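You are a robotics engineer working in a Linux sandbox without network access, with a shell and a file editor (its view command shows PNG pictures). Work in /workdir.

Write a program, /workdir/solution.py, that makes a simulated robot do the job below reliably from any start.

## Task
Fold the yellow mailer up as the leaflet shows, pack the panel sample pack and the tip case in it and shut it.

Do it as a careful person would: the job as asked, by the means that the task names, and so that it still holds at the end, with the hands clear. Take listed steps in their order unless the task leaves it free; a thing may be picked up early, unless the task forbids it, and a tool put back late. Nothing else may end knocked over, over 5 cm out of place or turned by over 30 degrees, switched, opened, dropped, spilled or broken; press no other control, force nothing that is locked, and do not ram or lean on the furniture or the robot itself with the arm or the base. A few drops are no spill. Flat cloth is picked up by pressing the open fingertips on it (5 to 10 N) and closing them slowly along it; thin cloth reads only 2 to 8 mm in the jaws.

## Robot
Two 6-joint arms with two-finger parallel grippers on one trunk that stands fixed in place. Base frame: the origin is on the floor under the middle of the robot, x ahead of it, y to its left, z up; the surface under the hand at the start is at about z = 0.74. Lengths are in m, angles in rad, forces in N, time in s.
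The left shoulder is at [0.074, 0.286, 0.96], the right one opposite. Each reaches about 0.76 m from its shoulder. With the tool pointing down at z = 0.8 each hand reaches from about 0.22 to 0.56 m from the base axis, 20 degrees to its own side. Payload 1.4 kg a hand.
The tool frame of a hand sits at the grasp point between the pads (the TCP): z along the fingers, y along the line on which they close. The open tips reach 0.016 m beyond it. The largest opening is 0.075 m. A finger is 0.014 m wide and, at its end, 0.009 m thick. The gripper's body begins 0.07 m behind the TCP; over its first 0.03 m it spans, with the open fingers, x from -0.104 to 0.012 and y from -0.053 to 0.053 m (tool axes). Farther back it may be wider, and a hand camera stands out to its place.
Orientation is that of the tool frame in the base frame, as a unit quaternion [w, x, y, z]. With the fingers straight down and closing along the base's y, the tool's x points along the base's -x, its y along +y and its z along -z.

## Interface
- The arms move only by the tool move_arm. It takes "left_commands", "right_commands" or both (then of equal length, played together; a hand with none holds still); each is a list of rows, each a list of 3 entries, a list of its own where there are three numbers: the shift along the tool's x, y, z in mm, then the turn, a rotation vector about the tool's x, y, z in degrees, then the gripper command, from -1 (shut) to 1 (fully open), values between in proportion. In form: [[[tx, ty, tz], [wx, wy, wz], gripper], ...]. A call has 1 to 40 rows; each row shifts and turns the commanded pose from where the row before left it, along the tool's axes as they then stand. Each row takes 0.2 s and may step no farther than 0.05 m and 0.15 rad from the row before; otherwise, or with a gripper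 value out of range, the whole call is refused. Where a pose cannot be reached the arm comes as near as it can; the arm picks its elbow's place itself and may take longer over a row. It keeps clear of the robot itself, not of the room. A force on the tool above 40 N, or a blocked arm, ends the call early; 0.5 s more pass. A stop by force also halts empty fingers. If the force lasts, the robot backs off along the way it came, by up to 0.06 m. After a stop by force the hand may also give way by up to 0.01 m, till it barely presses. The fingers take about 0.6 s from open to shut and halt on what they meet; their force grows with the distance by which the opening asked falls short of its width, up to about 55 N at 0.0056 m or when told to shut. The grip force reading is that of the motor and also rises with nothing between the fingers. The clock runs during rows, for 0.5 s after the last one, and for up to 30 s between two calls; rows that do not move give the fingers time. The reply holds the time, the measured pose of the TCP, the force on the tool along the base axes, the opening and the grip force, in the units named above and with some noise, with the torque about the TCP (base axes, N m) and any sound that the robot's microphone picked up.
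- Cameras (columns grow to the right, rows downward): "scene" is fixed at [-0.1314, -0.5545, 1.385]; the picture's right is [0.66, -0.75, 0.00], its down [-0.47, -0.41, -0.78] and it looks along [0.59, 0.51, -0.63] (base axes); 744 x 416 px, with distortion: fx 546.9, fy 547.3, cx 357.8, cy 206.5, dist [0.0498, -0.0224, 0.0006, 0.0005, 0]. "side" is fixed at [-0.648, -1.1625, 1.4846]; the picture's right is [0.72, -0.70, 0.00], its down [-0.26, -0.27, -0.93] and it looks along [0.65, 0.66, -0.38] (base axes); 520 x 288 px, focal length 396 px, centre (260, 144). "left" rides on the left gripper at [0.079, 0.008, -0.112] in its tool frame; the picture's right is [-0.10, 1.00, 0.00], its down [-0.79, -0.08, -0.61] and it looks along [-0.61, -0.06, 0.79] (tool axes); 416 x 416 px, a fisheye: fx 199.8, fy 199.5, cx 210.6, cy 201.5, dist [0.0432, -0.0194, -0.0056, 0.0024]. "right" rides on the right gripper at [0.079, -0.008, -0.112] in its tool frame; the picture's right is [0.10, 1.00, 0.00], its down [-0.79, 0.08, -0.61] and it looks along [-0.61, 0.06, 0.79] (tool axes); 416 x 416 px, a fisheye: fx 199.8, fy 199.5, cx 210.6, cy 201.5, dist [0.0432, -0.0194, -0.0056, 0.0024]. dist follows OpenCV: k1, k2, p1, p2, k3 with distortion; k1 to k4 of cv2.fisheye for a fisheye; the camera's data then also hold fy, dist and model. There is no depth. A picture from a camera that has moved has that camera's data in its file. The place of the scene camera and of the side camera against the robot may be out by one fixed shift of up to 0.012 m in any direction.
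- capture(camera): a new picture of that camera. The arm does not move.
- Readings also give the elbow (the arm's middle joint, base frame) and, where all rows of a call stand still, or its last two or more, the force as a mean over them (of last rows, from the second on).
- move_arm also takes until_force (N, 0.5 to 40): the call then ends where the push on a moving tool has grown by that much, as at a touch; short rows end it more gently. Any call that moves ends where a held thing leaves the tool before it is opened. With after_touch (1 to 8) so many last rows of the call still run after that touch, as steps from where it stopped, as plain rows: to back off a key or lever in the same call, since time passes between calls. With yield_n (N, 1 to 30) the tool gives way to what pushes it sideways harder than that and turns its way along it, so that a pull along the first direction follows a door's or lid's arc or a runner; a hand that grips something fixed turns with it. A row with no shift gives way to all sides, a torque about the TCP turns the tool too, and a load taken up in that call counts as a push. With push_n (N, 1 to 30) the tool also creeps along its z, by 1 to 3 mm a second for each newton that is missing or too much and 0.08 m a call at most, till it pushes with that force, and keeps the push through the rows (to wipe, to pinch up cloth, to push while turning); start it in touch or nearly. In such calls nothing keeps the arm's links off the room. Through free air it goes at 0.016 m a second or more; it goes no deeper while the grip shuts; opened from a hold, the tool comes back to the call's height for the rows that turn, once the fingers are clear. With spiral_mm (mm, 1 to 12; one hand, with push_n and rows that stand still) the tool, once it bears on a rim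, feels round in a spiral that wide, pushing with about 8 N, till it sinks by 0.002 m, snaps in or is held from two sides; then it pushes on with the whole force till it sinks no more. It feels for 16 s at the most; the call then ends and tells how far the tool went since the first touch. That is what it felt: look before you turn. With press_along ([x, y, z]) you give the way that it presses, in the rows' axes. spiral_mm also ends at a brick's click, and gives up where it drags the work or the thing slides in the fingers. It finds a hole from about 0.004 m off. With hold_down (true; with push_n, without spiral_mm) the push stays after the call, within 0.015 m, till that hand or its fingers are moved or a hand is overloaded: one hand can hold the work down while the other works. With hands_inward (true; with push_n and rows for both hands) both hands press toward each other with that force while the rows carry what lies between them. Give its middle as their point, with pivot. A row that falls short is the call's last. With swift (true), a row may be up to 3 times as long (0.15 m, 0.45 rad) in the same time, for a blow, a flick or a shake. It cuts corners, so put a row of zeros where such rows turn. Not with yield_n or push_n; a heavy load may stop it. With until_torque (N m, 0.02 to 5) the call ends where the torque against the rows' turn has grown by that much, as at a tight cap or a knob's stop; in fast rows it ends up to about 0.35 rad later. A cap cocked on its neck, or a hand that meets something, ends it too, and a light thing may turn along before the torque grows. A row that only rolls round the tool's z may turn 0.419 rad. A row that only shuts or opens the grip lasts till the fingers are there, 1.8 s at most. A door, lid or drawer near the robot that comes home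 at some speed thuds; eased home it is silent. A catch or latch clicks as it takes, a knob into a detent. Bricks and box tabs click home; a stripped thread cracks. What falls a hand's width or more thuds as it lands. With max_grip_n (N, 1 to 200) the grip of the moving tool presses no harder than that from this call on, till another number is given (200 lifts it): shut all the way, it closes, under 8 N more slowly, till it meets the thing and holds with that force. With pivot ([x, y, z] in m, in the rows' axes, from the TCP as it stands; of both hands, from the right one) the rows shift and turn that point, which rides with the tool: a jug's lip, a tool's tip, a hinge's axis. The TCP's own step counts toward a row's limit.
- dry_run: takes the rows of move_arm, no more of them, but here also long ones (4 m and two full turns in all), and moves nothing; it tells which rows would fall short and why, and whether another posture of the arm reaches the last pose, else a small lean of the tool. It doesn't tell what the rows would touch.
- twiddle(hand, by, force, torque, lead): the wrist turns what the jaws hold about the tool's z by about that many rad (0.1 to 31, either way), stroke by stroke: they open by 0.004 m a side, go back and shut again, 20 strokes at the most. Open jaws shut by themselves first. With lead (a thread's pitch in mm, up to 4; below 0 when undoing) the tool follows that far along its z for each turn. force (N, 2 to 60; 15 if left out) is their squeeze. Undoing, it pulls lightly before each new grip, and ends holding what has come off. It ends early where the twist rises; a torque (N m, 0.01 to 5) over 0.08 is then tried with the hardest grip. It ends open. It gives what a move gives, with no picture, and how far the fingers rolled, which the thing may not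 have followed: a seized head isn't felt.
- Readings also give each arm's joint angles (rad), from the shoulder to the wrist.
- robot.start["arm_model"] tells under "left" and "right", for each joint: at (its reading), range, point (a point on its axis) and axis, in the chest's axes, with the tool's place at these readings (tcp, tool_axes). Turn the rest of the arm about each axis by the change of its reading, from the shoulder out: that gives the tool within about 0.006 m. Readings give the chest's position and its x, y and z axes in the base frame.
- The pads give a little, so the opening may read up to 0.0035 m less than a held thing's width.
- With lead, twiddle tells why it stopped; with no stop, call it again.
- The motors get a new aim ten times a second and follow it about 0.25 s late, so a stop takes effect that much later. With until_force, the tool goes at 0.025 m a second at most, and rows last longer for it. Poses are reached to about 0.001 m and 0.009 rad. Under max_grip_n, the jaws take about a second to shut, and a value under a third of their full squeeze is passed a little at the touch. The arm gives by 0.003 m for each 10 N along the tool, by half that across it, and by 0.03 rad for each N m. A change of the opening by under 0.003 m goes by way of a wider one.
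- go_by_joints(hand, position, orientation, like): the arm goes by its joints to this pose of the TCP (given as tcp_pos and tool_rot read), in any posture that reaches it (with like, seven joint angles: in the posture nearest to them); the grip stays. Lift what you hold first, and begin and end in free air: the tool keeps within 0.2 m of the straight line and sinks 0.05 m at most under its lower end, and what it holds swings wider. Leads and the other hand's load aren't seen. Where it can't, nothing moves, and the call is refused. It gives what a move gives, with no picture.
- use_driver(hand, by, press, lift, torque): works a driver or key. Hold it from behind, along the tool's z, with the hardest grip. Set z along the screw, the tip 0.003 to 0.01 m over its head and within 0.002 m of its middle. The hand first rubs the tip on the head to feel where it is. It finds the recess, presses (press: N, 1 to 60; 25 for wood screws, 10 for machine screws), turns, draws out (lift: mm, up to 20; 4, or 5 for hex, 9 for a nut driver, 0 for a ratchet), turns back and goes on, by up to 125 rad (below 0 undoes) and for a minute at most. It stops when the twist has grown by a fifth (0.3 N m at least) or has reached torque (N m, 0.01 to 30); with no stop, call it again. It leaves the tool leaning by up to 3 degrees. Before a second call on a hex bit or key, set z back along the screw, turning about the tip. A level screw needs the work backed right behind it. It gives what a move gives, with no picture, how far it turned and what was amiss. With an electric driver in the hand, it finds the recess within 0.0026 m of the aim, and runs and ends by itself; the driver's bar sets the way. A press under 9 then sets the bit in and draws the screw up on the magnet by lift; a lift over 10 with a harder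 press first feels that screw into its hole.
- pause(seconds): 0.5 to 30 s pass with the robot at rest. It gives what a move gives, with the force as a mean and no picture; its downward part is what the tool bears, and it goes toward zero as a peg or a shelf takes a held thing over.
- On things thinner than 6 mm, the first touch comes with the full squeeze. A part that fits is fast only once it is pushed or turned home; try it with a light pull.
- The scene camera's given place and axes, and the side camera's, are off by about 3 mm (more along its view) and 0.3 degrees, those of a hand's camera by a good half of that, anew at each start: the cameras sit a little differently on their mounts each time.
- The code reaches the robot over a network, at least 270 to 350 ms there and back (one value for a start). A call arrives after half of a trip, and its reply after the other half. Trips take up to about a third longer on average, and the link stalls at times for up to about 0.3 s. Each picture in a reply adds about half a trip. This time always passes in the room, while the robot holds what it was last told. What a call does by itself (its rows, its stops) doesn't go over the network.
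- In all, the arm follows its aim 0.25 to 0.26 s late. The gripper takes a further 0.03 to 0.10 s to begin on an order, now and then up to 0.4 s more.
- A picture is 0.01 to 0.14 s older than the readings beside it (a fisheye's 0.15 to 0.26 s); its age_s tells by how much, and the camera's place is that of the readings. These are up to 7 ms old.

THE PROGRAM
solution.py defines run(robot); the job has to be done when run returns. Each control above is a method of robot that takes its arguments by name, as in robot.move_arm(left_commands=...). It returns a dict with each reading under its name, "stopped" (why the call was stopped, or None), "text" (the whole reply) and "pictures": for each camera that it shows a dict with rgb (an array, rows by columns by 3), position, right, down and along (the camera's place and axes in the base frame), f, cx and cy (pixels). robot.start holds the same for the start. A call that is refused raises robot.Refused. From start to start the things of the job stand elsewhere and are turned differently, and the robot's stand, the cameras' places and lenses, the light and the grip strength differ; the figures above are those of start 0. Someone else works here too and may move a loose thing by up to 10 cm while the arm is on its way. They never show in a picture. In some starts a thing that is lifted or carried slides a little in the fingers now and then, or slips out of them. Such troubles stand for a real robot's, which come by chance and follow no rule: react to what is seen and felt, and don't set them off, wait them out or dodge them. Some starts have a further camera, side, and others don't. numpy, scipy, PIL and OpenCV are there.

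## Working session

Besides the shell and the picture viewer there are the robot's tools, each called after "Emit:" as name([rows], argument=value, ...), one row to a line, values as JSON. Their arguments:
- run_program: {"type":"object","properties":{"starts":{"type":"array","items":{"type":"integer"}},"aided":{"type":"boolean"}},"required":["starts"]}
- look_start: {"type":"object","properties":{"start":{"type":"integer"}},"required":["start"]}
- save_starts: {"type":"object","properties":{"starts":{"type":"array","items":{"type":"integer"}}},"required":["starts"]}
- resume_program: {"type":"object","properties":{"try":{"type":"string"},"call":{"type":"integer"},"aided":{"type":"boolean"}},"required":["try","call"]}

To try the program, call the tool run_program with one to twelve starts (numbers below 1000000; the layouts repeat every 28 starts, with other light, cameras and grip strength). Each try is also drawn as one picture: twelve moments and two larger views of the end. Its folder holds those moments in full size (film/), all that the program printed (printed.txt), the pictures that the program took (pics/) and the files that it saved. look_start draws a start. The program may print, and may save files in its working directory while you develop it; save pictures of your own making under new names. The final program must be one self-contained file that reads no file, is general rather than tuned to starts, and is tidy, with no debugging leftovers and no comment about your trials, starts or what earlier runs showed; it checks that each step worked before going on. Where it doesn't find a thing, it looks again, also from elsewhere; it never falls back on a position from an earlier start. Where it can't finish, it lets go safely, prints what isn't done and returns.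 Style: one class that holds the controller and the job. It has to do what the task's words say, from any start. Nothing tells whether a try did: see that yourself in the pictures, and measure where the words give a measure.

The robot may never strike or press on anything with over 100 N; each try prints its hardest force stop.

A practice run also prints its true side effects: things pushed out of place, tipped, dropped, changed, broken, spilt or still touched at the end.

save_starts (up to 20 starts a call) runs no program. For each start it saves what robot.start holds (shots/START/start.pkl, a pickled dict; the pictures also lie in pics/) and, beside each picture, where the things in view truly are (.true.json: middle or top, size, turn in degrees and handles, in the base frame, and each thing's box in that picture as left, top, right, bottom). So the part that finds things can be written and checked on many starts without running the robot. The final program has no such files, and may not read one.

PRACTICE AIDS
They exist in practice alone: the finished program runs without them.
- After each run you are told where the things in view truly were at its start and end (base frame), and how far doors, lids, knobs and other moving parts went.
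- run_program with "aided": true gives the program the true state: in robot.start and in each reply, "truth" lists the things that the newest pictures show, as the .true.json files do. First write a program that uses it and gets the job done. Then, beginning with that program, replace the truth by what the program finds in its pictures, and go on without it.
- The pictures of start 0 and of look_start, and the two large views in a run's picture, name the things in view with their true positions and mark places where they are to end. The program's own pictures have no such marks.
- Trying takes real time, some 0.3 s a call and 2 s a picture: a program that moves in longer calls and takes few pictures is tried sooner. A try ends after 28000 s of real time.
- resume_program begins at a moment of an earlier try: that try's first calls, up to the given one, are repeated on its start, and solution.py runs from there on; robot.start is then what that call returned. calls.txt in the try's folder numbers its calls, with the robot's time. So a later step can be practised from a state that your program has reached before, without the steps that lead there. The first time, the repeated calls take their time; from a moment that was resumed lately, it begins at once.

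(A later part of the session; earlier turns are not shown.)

```bash
cd /workdir && cat src/f_hold.py
```

```text
    # ------------------------------------------------------------------ holding and moving the box

    def note(self, *what):
        pass

    def look(self, side, touched=()):
        return self.match(self.snap(side), touched)

    def watch(self, side, angles=(), shift=3, yaw=2.5):
        """Look again after a touch that has left creases at about these angles: name -> (angle, spread)."""
        for name in self.loose_creases():
            self.loosen(FOLD + INDEX[name], 1.5 if self.angle(name) > 15 else .4)
        for name, (angle, spread) in dict(angles).items():
            self.expect(name, angle, spread)
        self.box_may_have_moved(shift, yaw)
        if self.look(side, list(angles)) > .16:
            raise Mishap("the mailer does not look as it should")

    def vantage(self, side, height, swings=(0,), lean=(0, 0), aside=0):
        """A pose in reach that is nearly over the box, and the room that it has."""
        middle = apply(self.box(), (0, 40 if self.angle("back") < 30 else 0, height))
        bearing = np.degrees(np.arctan2(*(self.arms[side]["points"][0] - middle)[1::-1]))
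        shifts = lattice(np.arange(-100, 201, 20), np.arange(-100, 101, 20), 0).reshape(-1, 3)
        poses = np.vstack([planar(*middle, bearing) @ planar(*shifts.T, 0) @ tool((0, aside, 0), swing, lean) for swing in swings])
        rooms = np.minimum(self.ease(side, poses), self.hand_room(side, poses, 75) - 15)
        best = np.argmax(4 * np.minimum(rooms, 25) - np.tile(np.linalg.norm(shifts, axis=1), len(swings)))
        return poses[best], rooms[best]

    def overlook(self, first=1):
        """With both hands free, see from high up how the box stands, and search the table for it if need be."""
        for side in HAND:
            self.let_go(side)
        for side, pose in [(first, None), (-first, None), *self.viewpoints()]:
            view, room = self.vantage(side, 215, (0, 45, -45)) if pose is None else (pose, 1)
            if room < 0:
                continue
            self.park(-side)
            self.travel(side, view, 75)
            shot, known = self.snap(side), (self.state.copy(), self.cov.copy())
            if pose is not None:
                self.state = self.search(shot, 340, 180)[0]
            self.box_may_have_moved(5, 3)
            for name in self.loose_creases():
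                self.loosen(FOLD + INDEX[name], 4 if self.angle(name) > 15 else 1)
            if self.match(shot, self.loose_creases()) < .08 and shot["card"][self.outline(shot, self.state)].sum() > 1500:
                return
            self.state, self.cov = known
        raise Mishap("the mailer is not in sight")

    def approach(self, side, pose, opening, *creases):
        """Go to a pose near the box, and make sure from there that the box, and these creases, still stand as they did."""
        before = self.box()
        self.travel(side, pose, opening)
        self.watch(side, {name: (self.angle(name), 5) for name in creases}, 1.5, 1)
        if self.apart(before, self.box()) > 30:
            raise Mishap("the mailer has moved")

    def posed(self, angles):
        """The panels' frames with some creases at other angles."""
        state = self.state.copy()
        for name, angle in angles.items():
            state[FOLD + INDEX[name]] = angle
        return self.panel_frames(state)

    def pin(self, side, place, lean, force):
        """Press the card onto the table with shut fingertips, and keep pressing."""
        self.let_go(side)
        pose = lambda height: self.at((side * place[0], place[1], height), 90 - 90 * side, (side * lean[0], lean[1]))
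        self.approach(side, pose(70), 0)
        near = pose(CARD + 5 + np.hypot(*lean) / 7)
        self.move(side, near, step=15)
        self.settle(side, near)
        self.holding[side] = "pin", side
        self.press_down(side, force)
        self.note("pinned", side)

    def clasp(self, side, grip, thinnest=.9, thickest=7):
        """Shut the jaws, and check that they hold card."""
        self.stay(side, 4, 0, max_grip_n=200)
        self.holding[side] = grip
        self.note(grip[0], side)
        if not thinnest < self.width(side) < thickest:
            raise Mishap(f"the {HAND[side]} hand missed the {grip[0]}")

    def grip_room(self, side, grip, boxes):
        """How well a grip can be taken with the box at each of the poses."""
        shifts = [(0, 0, -4)] + [(0, -27, -16)] * (grip[0] == "front")
        return np.min([self.ease(side, boxes @ frame(place=shift) @ grip_pose(*grip)) for shift in shifts], 0)

    def take(self, side, kind, end=None, outward=1):
        """Have the hand hold the box, by one of its grips."""
        grip = kind, side if end is None else end, outward
        if self.holding.get(side) != grip:
            if kind in ("front", "upright front", "wall") and self.grip_room(side, grip, self.box()) < -12:
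                raise Mishap(f"the {kind} is out of the {HAND[side]} hand's reach")
            self.let_go(side)
            if "front" in kind or -side not in self.holding:
                self.park(-side)
            {"front": self.grip_front, "upright front": self.grip_upright_front, "ear": self.grip_back_ear,
             "wall": self.grip_wall, "lid": self.grip_lid}[kind](side, grip)

    def let_go(self, side, angles=()):
        """Open the jaws and draw the hand clear of what it holds."""
        if self.holding.get(side, (None,))[0] in ITEMS and self.holds(side):
            self.rise(side, 110)
            self.travel(side, raised(self.holding[side][1], 50))
            return self.set_down(side, raised(self.holding[side][1], 1), 60, 16)
        kind = self.holding.pop(side, (None,))[0]
        if kind in ITEMS:
            self.items.pop(kind, None)
            self.stay(side, 3, 75, max_grip_n=200)
        elif kind == "front":
            self.rebase(side)
            pose, out = self.true_pose(side), -self.box()[:3, 1]
            self.move(side, (pose, 12), (frame(place=out * 6) @ pose, 40), (frame(place=out * 22) @ pose, 72), step=6)
            angles = {"front": (44, 10), **dict(angles)}
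        elif kind not in (None, "pin"):
            self.stay(side, 3, 34)
        if kind:
            self.rebase(side)
            clear = self.true_pose(side) @ frame(place=(0, 0, -50 if kind in ("lid", "wall") else -62))
            self.move(side, clear, raised(clear, {"lid": 60, "wall": 30}.get(kind, 20)), step=15)
            self.watch(side, angles)

    def grip_front(self, side, grip):
        """Take the half raised front wall from above; it comes upright as the jaws close and rise with its edge."""
        def astride(angle, slack):
            cos, sin = polar(angle)
            depth = min(58.4 * (polar(start)[1] + max(sin - polar(max(start, 58))[1], 0)) - 6, 40)
            span = (depth * cos + CARD) / sin
            return shifted(span / 2 - 58.4 * cos, 58.4 * sin - depth - 24), min(span + slack, 75)

        shifted = lambda y, z: self.box() @ frame(place=(0, y, z)) @ grip_pose(*grip)
        start = min(self.angle("front"), 85)
        self.approach(side, raised(astride(start, 24)[0], 80), astride(start, 24)[1], "front")
        start = min(self.angle("front"), 85)
        self.move(side, astride(start, 24))
        self.settle(side, astride(start, 24)[0], 2)
        self.move(side, astride(start, 10), astride(start, 2))
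        self.move(side, *[astride(angle, -1) for angle in np.linspace(start, 90, 13)], astride(90, 0), astride(90, 0), max_grip_n=12)
        self.note("astride", side)
        self.stay(side, 2, 9)
        self.move(side, shifted(0, -4), step=4)
        self.clasp(side, grip)
        self.watch(side, {"front": (90, 4)}, 6)

    def grip_upright_front(self, side, grip):
        """Take the creased front wall from above, and hold it a little short of upright."""
        def astride(angle):
            return self.at((side * 38, -54 - 24 / np.tan(np.radians(angle)), 24), 90 - 90 * side, (side * 27, angle - 90))

        start = np.clip(self.angle("front"), 70, 90)
        self.approach(side, astride(start) @ frame(place=(0, 0, -75)), 36)
        self.move(side, astride(start), astride(84))
        self.settle(side, astride(84), 1.5)
        self.clasp(side, grip)
        self.watch(side, {"front": (84, 3)})

    def grip_back_ear(self, side, grip):
        """Take a back ear, bring the back wall upright by it and press the box down."""
        def astride(angle):
            ear = self.posed({"back": angle, "back ear" + END[side]: 90})[INDEX["back ear" + END[side]]]
            return self.at(apply(ear, (side * 117, 84, CARD / 2)), -90, (0, 47 - angle))

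        self.approach(side, raised(astride(self.angle("back")) @ frame(place=(0, 0, -50)), 30), 32)
        start = self.angle("back")
        self.move(side, astride(start) @ frame(place=(0, 0, -50)), astride(start))
        self.settle(side, astride(start), 1.5)
        self.clasp(side, grip)
        self.move(side, *[raised(astride(angle), 2) for angle in np.linspace(start, 85, 3)], step=6)
        self.press_down(side, 6)
        self.watch(side, {"back": (87, 3), "back ear" + END[side]: (90, 2)})
        self.trim_back(side)

    def trim_back(self, side):
        """Have the back wall a little short of upright, where a side flap can pass the lid and go in."""
        for _ in range(3):
            self.note("trim", side)
            if 85 < self.angle("back") < 89.3:
                return
            hinge = self.box() @ frame(place=(0, 54, 0))
            self.rebase(side)
            turned = hinge @ frame(turn((np.radians(86.5 - self.angle("back")), 0, 0))) @ inverse(hinge)
            self.move(side, raised(turned @ self.true_pose(side), 3))
            self.press_down(side, 6)
            self.watch(side, {"back": (87, 2.5)})

    def grip_wall(self, side, grip):
        """Take a finished side wall; the hand leans the farther forward once the wings are being folded."""
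        y, lean = (-15, 40) if self.angle("tuck") > 30 else (-8, 33)
        astride = lambda z: self.at((side * 85, y, z), -90, (0, -lean))
        self.approach(side, astride(85), 36)
        self.move(side, astride(85), astride(35))
        self.settle(side, astride(35))
        self.clasp(side, grip, 4, 14)

    def at_lid(self, side, out, up, inward, lean):
        """Pose of a hand that comes from the side, with its jaws across the lid's plane."""
        lid = self.panel_frames(self.state)[INDEX["lid"]] @ frame(turn((-np.pi / 2, 0, 0)), (0, 113.1, CARD / 2))
        return self.box() @ lid @ tool((side * out, -inward, up), 90 - 90 * side, (side * lean, 0))

    def grip_lid(self, side, grip):
        """Take the upright lid from the side, over its flat wing."""
        self.approach(side, self.at_lid(side, 120, 125, 0, 62), 36)
        self.move(side, self.at_lid(side, 112, 110, 0, 62), self.at_lid(side, 100, 68, 0, 66), self.at_lid(side, 64, 50, 0, 66))
        self.settle(side, self.at_lid(side, 64, 50, 0, 66), 1.5)
        self.clasp(side, grip)

    def carry(self, side, way):
        """Slide the box, which the hand holds, through places (x, y, z, yaw)."""
        self.park(-side)
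        self.rebase(side)
        hold, places = inverse(self.box()) @ self.true_pose(side), np.vstack([self.state[BOX], *way])
        places[:, 3] = np.unwrap(places[:, 3], period=360)
        places[1:-1] = (places[:-2] + 2 * places[1:-1] + places[2:]) / 4
        self.move(side, *[raised(planar(*place), 5) @ hold for place in places], planar(*places[-1]) @ hold, step=12)
        self.placed(side, hold)

    def placed(self, side, hold):
        """Take the box's place from the hand that holds it, and check it in a picture."""
        self.set_box(self.true_pose(side) @ inverse(hold))
        self.watch(side, shift=4)
        self.note("placed", side)
        if self.width(side) < .9:
            raise Mishap("the mailer has slipped out")

    def grips(self):
        """The ways in which the box can be moved as it is now: hand and grip."""
        if self.locked:
            return [(side, ("wall", side, 1)) for side in self.locked if self.lid_slope() > 70]
        if self.angle("front") > 65 and all(grip[0] != "front" for grip in self.holding.values()):
            return [(side, ("upright front", side, 1)) for side in HAND]
        return [(side, ("front", end, outward)) for side in HAND for end in HAND for outward in (1, -1)]

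    def bring(self, step, side, favourite=None, load=None):
        """Slide the box to where there is room for a step, if need be by one grip after another and with items put aside."""
        judge, carried = lambda places: self.fitness(step, side, places, load), 0
        for _ in range(6):
            self.find_items()
            cost = judge(self.state[BOX][None])[1][0] + (abs(wrap(self.state[BOX][3] + 90)) > 66) * 1e4
            plans = [(cost + 25 - 50 * carried, 0, (), [])]
            usable = [(hand, grip) for hand, grip in self.grips() if self.holding.get(hand) == grip or self.grip_room(hand, grip, self.box()) > 0]
            if step == "book" and not usable:
                self.shove()
                continue
            for hand, grip in usable * int(cost > 30):
                price, _, way = self.route(hand, grip_pose(*grip), judge)
                plans += [(price + 25 * (self.holding.get(hand) != grip) + 25 * (hand != favourite), hand, grip, way)] * bool(way)
            _, hand, grip, way = min(plans)
            needed = [apply(planar(*place), self.footprint(1)) for place in way[2:]]
            needed = np.vstack(needed + [apply(planar(*[self.state[BOX], *way][-1]), self.step_points(step, side, 1))])
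            busy = self.distances(np.vstack([needed, apply(self.box(), self.footprint(1))]))
            if step != "pack" and any(self.stage(name, busy) for name in list(self.items) if self.item_room(needed, *set(ITEMS) - {name}).min() < 5):
                continue
            if not way:
                break
            self.take(hand, *grip)
            self.carry(hand, way)
            carried += 1
        self.note("room %s %.0f %s" % (step, judge(self.state[BOX][None])[0][0], self.state[BOX].round()))

    def shove(self):
        """Push the flat blank toward a place where its front wall is in reach."""
        def merit(boxes):
            points = apply(boxes, self.footprint())
            return 4 * np.minimum(self.levers(boxes, [30])[1].max(0), 20) + 3 * np.minimum(self.room(points).min(1), 5)

        lying = self.folded(self.panel_frames(self.state), self.edge_owner, self.edge_point)[:, 2] < 5
        rim = np.flatnonzero(lying & self.edge_cut & (self.panel_at(self.edge_point + 25 * self.edge_normal) < 0))[::2]
        side = self.nudge(self.box(), self.edge_point[rim], self.edge_normal[rim], (0, 55, CARD / 2), 120, merit)
        self.box_may_have_moved(25, 8)
        self.overlook(side)

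    def nudge(self, pose, points, normals, middle, gyration, merit, height=0):
        """Push a thing along the table, at that point of its rim which brings it nearest to a pose of high merit."""
        goals = pose @ planar(*lattice(np.arange(-120, 121, 20), np.arange(-120, 121, 20), 0, np.arange(-45, 46, 15)).reshape(-1, 4).T)
        pushes, arms = -50 * normals, points - middle
        spins = np.cross(arms, pushes)[:, 2] / (gyration ** 2 + (arms ** 2).sum(1))
        ends = pose @ planar(*(points + pushes).T, np.degrees(spins)) @ planar(*(-points).T, 0)
        marks = [(gyration, 0, 0), (-gyration, 0, 0)]
        far = np.linalg.norm(apply(ends, marks)[:, None] - apply(goals, marks), axis=-1).mean(-1)
        values, plans = (merit(goals) - far).max(1) + merit(ends) / 10, []
        points, ways = apply(pose, points * (1, 1, 0)), -normals @ pose[:3, :3].T
        for side in HAND:
            strokes, costs = [], []
            for point, way, value in zip(points, ways, values):
                bearing = np.degrees(np.arctan2(*(self.arms[side]["points"][0] - point)[1::-1]))
                shifts = np.array([frame(place=way * along + UP * up) for along, up in ((-20 - height, 60), (-20 - height, 7), (46, 7))])
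                for lean in [size * way[:2] for size in (7, 18)] + [size * polar(bearing) for size in (25, 42) if height]:
                    strokes += [shifts @ tool(point, facing, lean) for facing in bearing + np.arange(-100, 101, 25)]
                    costs += [np.linalg.norm(lean) / 10 - value] * 9
            strokes = np.array(strokes)
            rooms = self.ease(side, strokes).min(1)
            costs = np.array(costs) - np.minimum(rooms, 15) / 3
            fit = (index for index in np.argsort(costs) if rooms[index] > 2 and self.hand_room(side, strokes[index, 1], 0) > 3)
            plans += [(costs[index], side, strokes[index]) for index in islice(fit, 1)]
        if not plans:
            raise Mishap("no place to push at is in reach")
        _, side, (above, start, end) = min(plans)
        self.park(-side)
        self.travel(side, above, 0)
        self.move(side, start)
        self.settle(side, start)
        self.push(side, 7, 3)
        shift = frame(place=end[:3, 3] - start[:3, 3])
        self.play(side, [(blend(self.command[side], shift @ self.command[side], k / 14), 0) for k in range(1, 15)],
                  push_n=3, press_along=self.downward(side))
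        self.note("nudged", side)
        self.rise(side, 60)
        return side
```

```bash
cd /workdir && cat src/f_zfold.py
```

```text
    # ------------------------------------------------------------------ folding

    def touching(self, name, angles, flat, facing, lean, gap=0.0):
        """Pose of a hand whose shut fingers touch a panel's outer face, with their tip over a point of the flat blank."""
        panel = self.posed(angles)[INDEX[name]]
        pose = tool(apply(panel, (*flat, 0)), facing, lean)
        up, wide, thick = lattice(np.linspace(0, 1, 43), np.linspace(0, 1, 7), (-1, 1)).reshape(-1, 3).T
        fingers = np.c_[-7 - 78 * up + (14 + 83 * up) * wide, thick * (9 + 14 * up), TIP - 84 * up]
        points = apply(inverse(panel) @ pose, fingers)
        family = np.flatnonzero(RIDES[:, INDEX[name]])
        pose[:3, 3] -= panel[:3, 2] * (gap + points[np.isin(self.panel_at(points), family), 2].max())
        return self.box() @ pose

    def levers(self, boxes, rolls=(30, 45)):
        """The ways to lever the front wall up (hand, place along it, facing, roll), and the room of each for each box pose."""
        ways = [(side, x, facing, roll) for side in HAND for x in (-62, -35, 35, 62) for facing in (0, 180) for roll in rolls]
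        return ways, np.array([np.min([self.item_room(apply(boxes, (x, -120, 0))) - 12]
                                      + [self.ease(side, boxes @ tool((x, y, z), facing, (0, lean)))
                                         for y, z, lean in ((-83, 50, 0), (-83, 2, -2), (-65, 22, roll))], 0) for side, x, facing, roll in ways])

    def raise_front(self):
        """Get the front wall off the table, far enough to take hold of it. A way that gains little is less liked the next time."""
        ways, rooms = self.levers(self.box())
        if rooms.max() < 4:
            return self.shove()
        merits = [min(room, 12) + way[3] / 3 - abs(way[1]) / 15 - 4 * self.tried[way[:3]] - 100 * (room < 4) for room, way in zip(rooms, ways)]
        way, before = ways[np.argmax(merits)], self.angle("front")
        self.tried[way[:3]] += 1
        self.lever_front(*way)
        self.tried[way[:3]] -= self.angle("front") > before + 5

    def lever_front(self, side, x, facing, roll):
        """Pin the floor with one finger, catch the front wall's edge with the other and roll the hand."""
        out, up = 58.4 * polar(self.angle("front"))
        opening, outer = out + (1 if up < 4 else 5), 1 if facing == 0 else -1
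        pose = lambda gap, z: self.at((x, -54 - out - gap, z), facing, (0, -2), outer * opening / 2)
        self.park(-side)
        self.approach(side, pose(4, 50 + up), opening)
        near = pose(opening - out + .6, 8)
        self.move(side, near)
        self.settle(side, near)
        force = self.touch_down(side, 24 if up < 4 else 15)
        self.stay(side, 7, 0, push_n=force, max_grip_n=6)
        self.note("shut", side, outer * opening / 2)
        pivot = frame(place=(0, -outer * (self.width(side) / 2 + 9), TIP))
        rolled = lambda angle: pivot @ frame(turn((np.radians(-outer * angle), 0, 0))) @ inverse(pivot)
        pace, most = ((5, 17), (2.5, 12), (1.5, 9))[min(self.tried["stiff"], 2)]
        force = np.clip(force + 27 - self.strain(side), 9, most)
        try:
            self.play(side, [(self.command[side] @ rolled(angle), 0) for angle in np.arange(pace, roll + 1, pace)], push_n=force,
                      max_grip_n=min(force, 12 if up < 15 else 7), press_along=(self.downward(side) @ rolled(roll / 3)[:3, :3]).tolist())
            self.wait(1.5)
        except Mishap:
            self.tried["stiff"] += 1
        self.note("roll", side, outer * self.width(side) / 2)
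        start, width, (_, back, lift) = self.command[side], self.width(side), (inverse(self.box()) @ self.true_pose(side))[:3, :3]
        self.play(side, [(start @ frame(place=lift * (8 + 6 * k) + back * min(4 + 4 * k, 10)), min(75, width + 4 * k)) for k in range(6)], max_grip_n=200)
        self.rise(side, 75)
        self.note("lifted", side)
        self.watch(side, {"front": (.5 * (self.angle("front") + roll), 12)}, 7)

    def crease_back(self):
        """One hand pins the back wall while the other, which holds the front wall, shuts the blank like a book."""
        def swung(angle, lean, radius):
            out, up = radius * polar(angle)
            return self.box() @ frame(turn((-np.radians(lean), 0, 0)), (0, 54 - out, up)) @ frame(place=(0, 54, 0)) @ hold

        def swing(start, end, **options):
            goals = [swung(*goal) for goal in np.linspace(start, end, int(np.abs(np.subtract(end, start)).max() / 8) + 2)[1:]]
            self.move(side, *goals, step=8, **options)
            self.note("swing%d" % end[0], side)

        def reached():
            """Where the floor's front crease has got to: how far behind the back one, and how high."""
            return apply(inverse(self.box()) @ self.true_pose(side) @ inverse(hold), (0, -54, 0))[1:] - (54, 0)

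        if self.angle("front") < 31:
            return self.raise_front()
        side = self.better_side("book")
        self.bring("book", side, side)
        self.take(side, "front")
        self.pin(-side, (60, 100), (38, 14), 18)
        self.rebase(side)
        hold, pressing = inverse(self.box()) @ self.true_pose(side), lambda: dict(push_n=9, press_along=self.downward(side))
        swing((0, 0, 108), (106, 12, 106))
        led = 106
        while reached()[0] < 8 and led < 125:
            swing((led, 12, 106), (led + 6, 12, 106))
            led += 6
        self.push(side, 3, 7, hold_down=True)
        self.rebase(-side)
        self.move(-side, self.true_pose(-side) @ frame(place=(0, 0, -30)), self.at((-side * 115, 114, 85), 90 + 90 * side, (-side * 34, 4)),
                  self.at((-side * 150, 115, 130), 90 + 90 * side, (-side * 30, -8)))
        del self.holding[-side]
        self.park(-side)
        self.note("left", side)
        swing((led, 12, 106), (128, 12, 106), **pressing())
        self.rebase(side)
        for led in (134, 140, 144, 148, 152, 156):
            if reached()[1] > 64:
                swing((led - 1, 12, 108), (led, 12, 108))
        self.wait(6)
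        self.move(side, swung(120, 6, 118))
        self.rebase(side)
        swing((120, 6, 118), (92, -32, 112))
        self.push(side, 5, 8)
        swing((92, -32, 108), (55, -22, 108), **pressing())
        self.rebase(side)
        swing((55, -22, 108), (30, -10, 108))
        swing((30, -10, 108), (6, 0, 108))
        self.expect("back", 68, 8)
        self.expect("front", 82, 6)
        self.placed(side, hold)
        self.bring("front", side, side)
        self.let_go(side, {"back": (68, 8)})

    def crease_front(self):
        """Bend the front wall far over, so that it springs back no farther than upright."""
        against = lambda angle, y=-99, gap=0: self.touching("front", {"front": angle}, (side * 55, y), 90 - 90 * side, (side * 30, 0), gap)
        side = self.better_side("book")
        self.bring("front", side)
        self.park(side)
        self.pin(-side, (62, 22), (30, -8), 25)
        self.approach(side, raised(against(self.angle("front"), -112, 8), 60), 0)
        start = self.angle("front")
        self.move(side, against(start, -112, 8))
        self.move(side, against(start + 10, -108), *[against(angle, np.interp(angle, (55, 90), (-108, -99)))
                                                     for angle in (70, 90, 110, 125, 140, 155, 170) if angle > start + 15], step=6)
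        self.push(side, 8, 6)
        self.note("over", side)
        self.wait(10)
        self.rebase(side)
        self.move(side, against(120), against(90), against(60, -108, 5), raised(against(60, -108, 5), 60))
        self.watch(side, {"front": (85, 8), "front ear+": (-12, 6), "front ear-": (-12, 6)})
        self.let_go(-side)

    def fold_ear(self, side, wall):
        """While the other hand holds the front wall, bend an ear so far in that it springs back to a right angle."""
        if self.holding.get(-side, ("",))[0] != "upright front" or self.fitness("ears", side, self.state[BOX][None])[0] < 0:
            self.bring("ears", side, -side)
        self.take(-side, "upright front")
        if wall == "front":
            return self.push_ear(side, wall, 158, 0, ((45, 110, 150), (-12, 0, 14)), 4)
        if self.angle("back ear" + END[side]) < 30:
            self.push_ear(side, wall, 75, -90, ((45, 75), (-15, -22)), .5)
        self.push_ear(side, wall, 158, 0, ((45, 100), (-20, -20)), 4)

    def push_ear(self, side, wall, most, facing, leans, dwell):
        """With shut fingertips, push an ear round to an angle and come away again."""
        ear, start = wall + " ear" + END[side], self.angle(wall)

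        def against(angle, gap=0):
            leaning, height = start, 20
            if wall == "back":
                leaning, height = np.interp(angle, (0, 25, 60, 100), (start, 84, 84, start + 2)), np.interp(angle, (45, 90), (28, 18))
            flat = (side * 123, (54 + height) * (1 if wall == "back" else -1))
            return self.touching(ear, {ear: angle, wall: start if gap > 6 else leaning}, flat, 90 + side * (facing - 90),
                                 (side * 43, np.interp(angle, *leans)), gap)

        beside = lambda angle: frame(place=self.box()[:3, 0] * side * 40) @ against(angle, 10)
        self.approach(side, raised(beside(self.angle(ear)), 70), 0, ear)
        first, rest = self.angle(ear), .58 * most - 2
        self.move(side, beside(first), against(first, 8))
        self.move(side, *[against(angle) for angle in np.arange(most, first + 5, -15)[::-1]], step=6)
        self.note(ear, side)
        self.wait(dwell)
        self.move(side, *[against(angle, 3) for angle in np.arange(most - 20, rest, -20)], against(rest, 7), step=8)
        self.move(side, frame(place=self.box()[:3, 0] * side * 25) @ against(rest, 7))
        self.rise(side, 110)
        self.watch(side, {ear: (rest, 10), wall: (start, 5)})

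    def rolled(self, side):
        return self.angle("outer" + END[side]) > 70 and self.angle("top" + END[side]) + self.angle("inner" + END[side]) > 165

    def roll_jaws(self, side, x, z, lean, opening, finger=-1):
        """A hand at a side flap, with the end of the inner (-1) or outer (1) finger's pad at that place."""
        return self.at((side * x, -8, z + 3), -90, (side * lean, -33), -finger * side * opening / 2), opening

    def roll_side(self, side):
        """Raise a side flap, bend it over the ears, pinch it together and press its tabs into their slots."""
        jaws, names = partial(self.roll_jaws, side), [part + END[side] for part in ("outer", "top", "inner")]
        self.bring("roll", side, -side)
        self.park(side)
        self.take(-side, "wall" if -side in self.locked else "ear")
        self.clicks, curl = 0, self.angle(names[1]) + self.angle(names[2])
        if self.rolled(side):
            self.approach(side, jaws(89, 85, 0, 36, 1)[0], 36, *names)
        else:
            (self.raise_curled if curl > 80 else self.raise_flap)(side)
            self.move(side, jaws(90, 50, 35, 34, 1), jaws(89, 44, 20, 42, 1), step=4)
            self.note("over", side, -side * self.width(side) / 2)
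            self.move(side, jaws(89, 36, 6, 38, 1), step=4)
        for _ in range(4):
            self.pinch_side(side)
            if self.rolled(side):
                self.seat_side(side)
            if side in self.locked or not self.rolled(side):
                return
            self.move(side, jaws(89, 85, 0, 36, 1))
            self.move(side, jaws(89, 36, 0, 36, 1))

    def raise_flap(self, side):
        """Tip the box to get the fingers under a side flap's edge, raise the flap and bend its upper part inward."""
        def under(angle, deep, gap=0.0):
            x, z = (88.2, 0) + 122.8 * polar(angle) - deep * polar(50) + (9 + deep / 6) * polar(-40)
            return jaws(x + gap, z + 2, 40, 0)

        jaws, outer = partial(self.roll_jaws, side), self.angle("outer" + END[side])
        start = max(outer, 20)
        if start > 55 or self.angle("top" + END[side]) + self.angle("inner" + END[side]) > 40:
            self.approach(side, raised(jaws(150, 86, 38, 44)[0], 30), 44)
            self.press_down(-side, 6)
            self.move(side, jaws(150, 86, 38, 44))
        else:
            self.approach(side, raised(under(start, 30, 30)[0], 80), 0)
            self.rebase(-side)
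            hold, edge = raised(self.true_pose(-side), 6), self.box() @ frame(place=(-side * 88.2, 0, 0))
            self.move(-side, hold, edge @ frame(turn((0, np.radians(-side * 11 * (outer < 18)), 0))) @ inverse(edge) @ hold)
            self.move(side, under(start, 30, 30), under(start, 30))
            self.move(-side, hold)
            self.press_down(-side, 6)
            self.move(side, *[under(*goal) for goal in ((30, 27), (40, 24), (48, 22), (57, 20)) if goal[0] > start], jaws(139, 85, 40, 0), step=6)
            self.note("raised", side)
        self.move(side, jaws(121, 86, 40, 20 + self.opening[side] / 2), jaws(104, 84, 36, 48), jaws(92, 82, 32, 60), step=6)
        self.note("upright", side, side * self.width(side) / 2)
        self.move(side, jaws(76, 79, 35, 58), jaws(64, 73, 35, 48), step=4)

    def raise_curled(self, side):
        """Bring a side flap that has come unrolled upright again, with the outer finger under its curl."""
        def behind(angle, opening, gap=0.0):
            x, z = (88.2, 1.4) + 61 * polar(angle) - min(4 + angle / 5, 12) * polar(55) + (9 if opening == 0 else 0) * polar(-35)
            return self.roll_jaws(side, x + gap, max(z, 5), 35, opening, 1)

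        start = min(self.angle("outer" + END[side]), 85)
        opening = 72 * (start > 35)
        self.approach(side, raised(behind(start, opening, 15)[0], 75), opening)
        self.press_down(-side, 6)
        self.move(side, behind(start, opening, 15))
        self.move(side, *[behind(angle, opening) for angle in np.linspace(start, 90, 6)], step=5)
        self.note("curled", side)
        if not opening:
            self.wait(4)
            self.move(side, behind(70, 0), behind(45, 0, 5), behind(35, 0, 15))
            self.rise(side, 100)
            raise Mishap("the side flap had come down")

    def pinch_side(self, side):
        """Pinch a rolled side wall together, and draw it downward while letting go."""
        jaws = partial(self.roll_jaws, side)
        self.move(side, jaws(89, 22, 0, 34, 1), jaws(89, 14, 0, 32, 1), step=3)
        self.rebase(side)
        self.move(side, jaws(89.5, 13, 0, 20, 1), jaws(89.5, 13, 0, 10, 1), step=1.5, max_grip_n=200)
        self.stay(side, 8, 0)
        self.note("pinched", side)
        self.move(side, *[(jaws(89.5, z, 0, 10, 1)[0], opening) for z, opening in ((6, 0), (5, 5), (-1, 10), (8, 14))], step=1)
        self.move(side, jaws(89.5, 13, 0, 28, 1), step=1.5)
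        self.rise(side, 85)
        self.watch(side, {"outer" + END[side]: (90, 3), "top" + END[side]: (78, 8), "inner" + END[side]: (102, 8)}, 5)

    def seat_side(self, side):
        """Press on a rolled side wall; it is locked once its tabs have clicked into the slots."""
        above = lambda z: self.at((side * 82.5, -8, z), -90, (0, -33))
        self.move(side, (above(85), 0), above(71))
        self.settle(side, above(71))
        self.touch_down(side, 18)
        self.note("seated", side)
        self.rise(side, 85)
        if self.clicks:
            self.locked.add(side)
            for name in ("front", "back", "front ear" + END[side], "back ear" + END[side]):
                self.expect(name, 90, 2)
        top, spread = (88, 3) if self.clicks else (74, 8)
        self.watch(side, {"outer" + END[side]: (90, 2), "top" + END[side]: (top, spread), "inner" + END[side]: (180 - top, spread)})

    def fold_wing(self, side):
        """Push a wing round with one finger of the open hand, then pinch it against the lid."""
        lean = 66 if self.angle("tuck") > 30 else 55

        def front_pad(out, inward, opening=48):
            return self.at_lid(side, out, 44, inward - opening / 2, lean), opening

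        self.bring("wing" if lean < 60 else "last wing", side, -side)
        self.take(-side, "wall")
        self.let_go(side)
        self.approach(side, raised(front_pad(115, -32)[0], 60), 48)
        self.move(side, front_pad(115, -30), front_pad(112, -22))
        self.move(side, front_pad(112, 26), front_pad(98, 36), front_pad(77, 35), step=6)
        self.note("wing90", side)
        self.move(side, front_pad(64, 28), front_pad(54, 21), step=6)
        self.move(side, front_pad(54, 10, 14), front_pad(54, 5, 4), step=3)
        self.wait(1)
        self.note("pinched", side)
        self.move(side, front_pad(54, 12, 20), step=3)
        self.rebase(side)
        self.move(side, front_pad(57, 24, 42), front_pad(65, 34, 52), front_pad(85, 38, 56), front_pad(112, 38, 56), step=6)
        self.rise(side, 150)
        self.watch(side, {"wing" + END[side]: (96, 8), "lid": (self.angle("lid"), 4)})

    def fold_tuck(self, side=1, most=112):
        """While the other hand holds the lid, bend the tuck flap forward."""
        against = lambda angle, reach, gap=0: self.touching("tuck", {"tuck": angle}, (side * 20, reach), -90,
                                                            (side * 15, np.interp(angle, (0, 60, 112), (-8, -5, -22))), gap)
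        beside = lambda pose: frame(place=self.box()[:3, 0] * side * 100) @ pose
        self.bring("tuck", side)
        self.take(-side, "lid")
        self.let_go(side)
        self.approach(side, beside(against(0, 238, 10)), 0)
        self.move(side, beside(against(0, 238, 10)), against(0, 238, 10))
        self.lead[side] = np.zeros(3)
        self.follow(side, [against(35, 245), against(65, 254)], holder=-side)
        self.follow(side, [against(90, 256), against(most, 256)], 4, holder=-side)
        self.wait(2)
        self.note("tuck", side)
        tips = apply(inverse(self.box()) @ self.true_pose(side), [(x, y, TIP) for x in (-7, 7) for y in (-9, 9)])
        _, ahead, inward = apply(inverse(self.panel_frames(self.state)[INDEX["lid"]]), tips).T
        rest = .56 * min(np.degrees(np.arctan2(inward, ahead - 217.6)).max(), most + 8) - 2
        self.note("reached %.0f" % ((rest + 2) / .56))
        self.move(side, *[against(angle, 256, 3) for angle in np.arange(most - 20, rest, -20)], against(rest - 10, 256, 10), step=8)
        self.move(side, beside(against(rest - 10, 256, 10)))
        self.watch(side, {"tuck": (rest, 4)}, 6, 4)
        self.let_go(-side)

    def lid_slope(self):
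        return 180 - self.angle("back") - self.angle("lid")

    def lid_jaws(self, side, place, pitch, opening):
        """Jaws across the lid's front edge, with the rear finger at a place."""
        tilted = frame(turn((np.radians(pitch), 0, 0)), place)
        return self.box() @ tilted @ tool((0, -opening / 2, 3), 90 - 90 * side, (side * 25, 0)), opening

    def shut_lid(self, side=1):
        """Astride the lid's front edge, one finger swings the lid down while the other keeps the tuck pushed in."""
        def spots(slope, tuck, ahead, behind):
            back = np.interp(slope, (88, 95), (87.5, 85))
            frames = self.posed({"back": back, "lid": 180 - back - slope, "tuck": tuck})
            return apply(frames[INDEX["tuck"]], (0, 217.6 + ahead, 0)), apply(frames[INDEX["lid"]], (0, 217.6 - behind, 0))

        def vee(slope, tuck, ahead, behind):
            front, rear = spots(slope, tuck, ahead, behind)
            return self.lid_jaws(side, rear, np.degrees(np.arctan2(rear[2] - front[2], rear[1] - front[1])), np.linalg.norm(front - rear))

        on_lid = lambda slope, opening: self.lid_jaws(side, spots(slope, 90, 0, 30)[1], 2, opening)
        over = lambda height: self.lid_jaws(side, spots(self.lid_slope(), 90, 0, 0)[1] + (0, 13, height), 0, 46)
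        self.bring("shut", side)
        self.park(-side)
        self.let_go(side)
        self.approach(side, frame(place=self.box()[:3, 0] * side * 110) @ over(45)[0], 46)
        slope = self.lid_slope()
        if slope > 70:
            self.move(side, over(45), over(25))
            self.settle(side, over(25)[0], 1.5)
            self.move(side, over(-7), step=4)
        else:
            astride, opening = vee(slope, self.angle("tuck"), 32, 24)
            self.move(side, over(45), (astride @ frame(place=(0, 0, -20)), opening))
            self.settle(side, astride @ frame(place=(0, 0, -20)), 1.5)
            self.move(side, astride, vee(slope, 90, 30, 22), vee(slope, 112, 30, 22), step=4)
        self.note("astride", side)
        self.move(side, *[vee(*spot) for spot in ((88, 100, 30, 9), (75, 106, 30, 13), (60, 110, 30, 18), (48, 112, 30, 22))
                          if spot[0] < slope + 5], step=4)
        self.note("e48", side)
        self.lead[side] = np.zeros(3)
        self.follow(side, [vee(36, 116, 30, 24)], 2, most=12)
        self.note("e36", side)
        self.follow(side, [vee(25, 114, 30, 24)], 3, most=12)
        self.note("e25", side)
        self.move(side, vee(16, 102, 16, 30), step=3)
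        self.note("e16", side)
        self.move(side, on_lid(12, 48), on_lid(10, 62), on_lid(3, 62), step=4)
        self.touch_down(side, 14)
        self.note("pressed", side)
        self.rise(side, 130)
        self.watch(side, {"back": (84, 2), "lid": (85, 10), "tuck": (95, 10)}, 6, 4)
        self.overlook(side)
```

```bash
cd /workdir && cat src/g_pack.py src/z_tail.py
```

```text
    # ------------------------------------------------------------------ the items

    def item_grips(self, name, plain):
        """Poses of a hand that takes an item, in the item's frame, and how awkward they are. Plain ones fit into the box."""
        reach = self.sizes[name][0] / 2 - 14
        ways = (lattice((0, 180), 0, (-6, 2, 10, 18), 0) if plain else
                lattice((0, 180), reach * np.array([0, -.4, .4, 1]), np.arange(-15, 46, 7.5), (-14, -7, 0, 7, 14))).reshape(-1, 4)
        return (np.array([planar(0, 0, 0, flip) @ tool((offset, 0, 7), 0, (lean, across)) for flip, offset, lean, across in ways]),
                np.abs(ways[:, 1:]) @ (.15, .08, .5))

    def berths(self, side, name, grip, box):
        """The two poses at a box in which a hand can let an item go, and the room that each has."""
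        tip, tilt = BERTHS[name]
        poses = np.array([frame(turn((np.radians(tilt), 0, 0)), tip) @ planar(0, 0, -7, flip) @ grip for flip in (0, 180)])
        return poses, np.array([np.minimum(*(self.ease(side, box @ pose @ frame(place=(0, 0, -back))) for back in (0, 105))) for pose in poses])

    def best_grip(self, name, plain, *skip, hands=HAND):
        """The best way to take an item where it lies: room, hand and grip. A plain grip must also reach the box, unless that is skipped."""
        grips, awkward = self.item_grips(name, plain)
        poses, choices = self.items[name] @ grips, []
        for side in hands:
            room = np.minimum.reduce([self.ease(side, poses), self.ease(side, raised(poses @ frame(place=(0, 0, -50)), 20)) + 6,
                                      2 * self.hand_room(side, poses, self.sizes[name][1] + 20, name, *skip) + 2])
            if plain and "mailer" not in skip:
                room = np.minimum(room, self.berths(side, name, grips, self.box())[1].max(0) + 5)
            best = np.argmax(np.minimum(room, 22) - awkward - 20 * (room < 2))
            choices.append((min(room[best], 22) - awkward[best] - 20 * (room[best] < 2), side, room[best], grips[best]))
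        _, side, room, grip = max(choices)
        return room, side, grip

    def spot_merit(self, name, poses, busy):
        """How well an item would lie at each pose: out of the way, on the table and easy to take."""
        outline = apply(poses, lattice((-.5, 0, .5), (-.5, .5), 0).reshape(-1, 3) * self.sizes[name])
        merit = np.minimum.reduce([self.mapped(busy, outline) - 15, self.mapped(self.support, outline) - 5,
                                   self.room(outline) - 8, self.item_room(outline, name) - 22]).min(-1)
        likely = merit > -60
        reach = [self.ease(side, poses[likely] @ grip) for side in HAND for grip in self.item_grips(name, True)[0]]
        merit[likely] = np.minimum(merit[likely], 2 * np.max(reach, 0) - 16)
        return merit

    def distances(self, points):
        """A map of the distance to the nearest of some points."""
        free = np.ones(MAP_SIZE[::-1], bool)
        cells = np.clip(np.rint((points.reshape(-1, 3)[:, :2] - MAP_CORNER) / MAP_STEP), 0, np.array(MAP_SIZE) - 1).astype(int)
        free[cells[:, 1], cells[:, 0]] = False
        taken = ndimage.binary_closing(~free, iterations=4) | ~free
        return (ndimage.distance_transform_edt(~taken) - ndimage.distance_transform_edt(taken)) * MAP_STEP

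    def find_items(self):
        """Look over the whole table for items whose place is not known."""
        for side, pose in self.viewpoints():
            if set(ITEMS) <= set(self.items) | self.packed:
                return
            self.park(-side)
            self.travel(side, pose, 75)
            self.note_items([self.snap(side)])
        if not set(ITEMS) <= set(self.items) | self.packed:
            raise Mishap("an item is not in sight")

    def sight_item(self, side, name):
        """Correct an item's place from a new picture. Gives how far it was off."""
        before = self.items.pop(name)
        found = self.find_item(self.snap(side), name, before)
        if not found:
            raise Mishap(f"the {name} is not where it was")
        _, pose, self.sizes[name] = found
        self.items[name] = pose @ planar(0, 0, 0, 180 * (abs(wrap(heading(pose) - heading(before))) > 90))
        return self.apart(before, self.items[name])

    def pick(self, name, side, grip):
        self.park(-side)
        self.let_go(side)
        self.travel(side, raised(self.items[name] @ grip @ frame(place=(0, 0, -50)), 20), min(self.sizes[name][1] + 26, 75))
        if self.sight_item(side, name) > 30:
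            raise Mishap(f"the {name} has moved")
        goal = self.items[name] @ grip
        self.move(side, raised(goal, 25), goal)
        self.settle(side, goal, 1.5)
        self.stay(side, 7, 0, max_grip_n=30)
        self.holding[side] = name, goal
        self.note("picked", side)
        self.check_hold(side)
        self.move(side, raised(goal, 45))
        self.check_hold(side)

    def check_hold(self, side):
        if not self.holds(side):
            raise Mishap(f"the {self.holding[side][0]} is not in the {HAND[side]} hand")

    def holds(self, side):
        return -7 < self.width(side) - self.sizes[self.holding[side][0]][1] < 5

    def set_down(self, side, goal, back, spread):
        """Lower the item in hand to a pose, open the jaws by `spread` and draw them back."""
        name = self.holding[side][0]
        self.move(side, goal @ frame(place=(0, 0, -20)), step=12)
        self.settle(side, goal @ frame(place=(0, 0, -20)), 1.5)
        self.move(side, goal, step=6)
        self.note("down", side)
        if self.true_pose(side)[2, 3] > goal[2, 3] + 14:
            raise Mishap(f"the {name} does not go down")
        del self.holding[side]
        self.stay(side, 4, self.sizes[name][1] + spread, max_grip_n=200)
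        self.rebase(side)
        self.move(side, self.true_pose(side) @ frame(place=(0, 0, -back)), step=15)

    def stage(self, name, busy):
        """Put an item where it is out of the way and easy to take. Tells whether it was moved."""
        if self.moves[name] > 3:
            return False
        self.moves[name] += 1
        if self.best_grip(name, False)[0] < 3:
            self.rake(name)
            return True
        places = lattice(np.arange(200, 620, 15), np.arange(-480, 320, 15), self.state[BOX][2], np.arange(0, 360, 20)).reshape(-1, 4)
        spots, plans = planar(*places[(self.mapped(busy, places) > 20) & (self.mapped(self.support, places) > 15)].T), []
        merits = self.spot_merit(name, spots, busy)
        spots, merits = spots[merits > 0], merits[merits > 0]
        merits = (np.minimum(merits, 20) + np.minimum(self.mapped(busy, spots[:, :3, 3]), 130) / 6
                  - np.linalg.norm(spots[:, :3, 3] - self.items[name][:3, 3], axis=1) / 50)
        for side in HAND:
            room, _, grip = self.best_grip(name, False, hands=[side])
            order = np.argsort(-merits)[:3000 * (room >= 3)]
            clear = np.minimum(self.ease(side, spots[order] @ grip), self.ease(side, raised(spots[order] @ grip @ frame(place=(0, 0, -50)), 20)))
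            for index in order[clear > 6][:200]:
                if self.hand_room(side, spots[index] @ grip, self.sizes[name][1] + 16, name) > 4:
                    plans.append((merits[index] + min(room, 10), side, grip, spots[index]))
                    break
        if plans:
            self.note("stage %s %.0f %s" % (name, max(plans)[0], max(plans)[3][:2, 3]))
            _, side, grip, spot = max(plans)
            self.pick(name, side, grip)
            self.travel(side, raised(spot @ grip, 50))
            self.check_hold(side)
            self.items[name] = spot
            self.set_down(side, raised(spot @ grip, 1), 60, 16)
            self.sight_item(side, name)
        return bool(plans)

    def rake(self, name):
        """Push an item that cannot be taken to where it can."""
        size, grips = np.array(self.sizes[name]), self.item_grips(name, True)[0]
        rim = np.vstack([lattice(np.linspace(-.8, .8, 5), (-1, 1), 0).reshape(-1, 3), [(-1, 0, 0), (1, 0, 0)]])
        merit = lambda poses: 4 * np.minimum(np.max([self.ease(side, poses[:, None] @ grips) for side in HAND], (0, 2)), 12)
        side = self.nudge(self.items[name], rim * size / 2, np.trunc(rim), (0, 0, 0), np.hypot(*size[:2]) / 3.5, merit, size[2])
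        self.sight_item(side, name)

    def inside(self, pose, name):
        """Whether an item at that pose lies on the box's floor, within its walls."""
        corners = apply(inverse(self.box()) @ pose, lattice((-.5, .5), (-.5, .5), 0).reshape(-1, 3) * self.sizes[name])
        return bool((np.abs(corners[:, :2]) < (86, 59)).all())

    def pack(self, name):
        self.find_items()
        if self.inside(self.items[name], name):
            return self.packed.add(name)
        room, side, grip = self.best_grip(name, True, "mailer")
        if room >= 3:
            self.bring("pack", side, load=(name, grip))
        for side in HAND:
            self.park(side)
        room, side, grip = self.best_grip(name, True)
        if room < 3 and self.stage(name, self.distances(apply(self.box(), self.footprint(1))) - 70):
            return
        berths, rooms = self.berths(side, name, grip, self.box())
        berth = berths[rooms.argmax()]
        self.pick(name, side, grip)
        self.rise(side, 100)
        self.approach(side, self.box() @ berth @ frame(place=(0, 0, -92)), 0)
        self.check_hold(side)
        self.items[name] = self.box() @ planar(*BERTHS[name][0][:2], CARD, 0)
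        self.set_down(side, self.box() @ berth, 105, 8)
        self.stay(side, 3, 75)
        self.watch(side)
        self.sight_item(side, name)
        self.note("packed %s" % (inverse(self.box()) @ self.items[name])[:2, 3].round())
        if self.inside(self.items[name], name):
            self.packed.add(name)

    # ------------------------------------------------------------------ the job

    def explore(self):
        """Find everything and learn the arms' errors, which counts only if the blank has lain still meanwhile."""
        shots, first = self.survey()
        shots += self.calibrate()
        side = first["side"]
        self.park(-side)
        self.travel(side, self.corrected(side, first["joints"], first["torques"], self.state))
        if self.apart(*(self.box(self.search(shot, 130, 40)[0]) for shot in (first, self.snap(side)))) > 12:
            raise Mishap("the mailer has moved")
        self.note_items(shots)
        self.map_table(shots)
        self.cov -= self.cov[:, BOX] @ np.linalg.solve(self.cov[BOX, BOX] + .1 * np.eye(4), self.cov[BOX])
        self.explored = True

    def recover(self, look=True):
        """After a mishap, get both hands clear and see how things stand."""
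        for side in sorted(HAND, key=lambda side: side in self.holding):
            if side not in self.holding and self.where(side)[2] < 215:
                self.holding[side] = "card" if self.opening[side] < self.width(side) - 1 else "pin", side
            for action in (self.let_go, self.park):
                with contextlib.suppress(Mishap):
                    action(side)
        if self.explored and look:
            with contextlib.suppress(Mishap):
                self.overlook()

    def steps(self):
        """The job: what each step is called, whether it is done, and how to do it."""
        bent = lambda name, angle: lambda: self.angle(name) > angle
        yield "finding the mailer", lambda: self.explored, self.explore
        yield "raising the front wall", bent("front", 33), self.raise_front
        yield "folding the back wall", bent("back", 52), self.crease_back
        yield "folding the front wall", bent("front", 70), self.crease_front
        for side in (-1, 1):
            for wall in ("back", "front"):
                yield f"folding the {HAND[side]} {wall} ear", bent(f"{wall} ear{END[side]}", 76), partial(self.fold_ear, side, wall)
        for side in (1, -1):
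            yield f"rolling the {HAND[side]} wall", partial(self.locked.__contains__, side), partial(self.roll_side, side)
        for name in ITEMS:
            yield f"packing the {name}", partial(self.packed.__contains__, name), partial(self.pack, name)
        yield "folding the right wing", bent("wing+", 88), partial(self.fold_wing, 1)
        yield "folding the tuck flap", bent("tuck", 48), self.fold_tuck
        yield "folding the left wing", bent("wing-", 88), partial(self.fold_wing, -1)
        yield "shutting the lid", lambda: self.lid_slope() < 12, self.shut_lid

    def achieve(self, what, done, action, tries=9):
        """Work at a step till it is seen to be done."""
        for _ in range(tries):
            if done():
                return True
            try:
                action()
            except Mishap as mishap:
                print(f"While {what}: {mishap}.")
                self.recover()
        return done()

    def run(self):
        steps = list(self.steps())
        while steps and self.achieve(*steps[0]):
            steps.pop(0)
        self.recover(look=False)
        print("Not done: " + ", ".join(step[0] for step in steps) if steps else "The mailer is folded, packed and shut.")


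def run(robot):
    MailerJob(robot).run()
```

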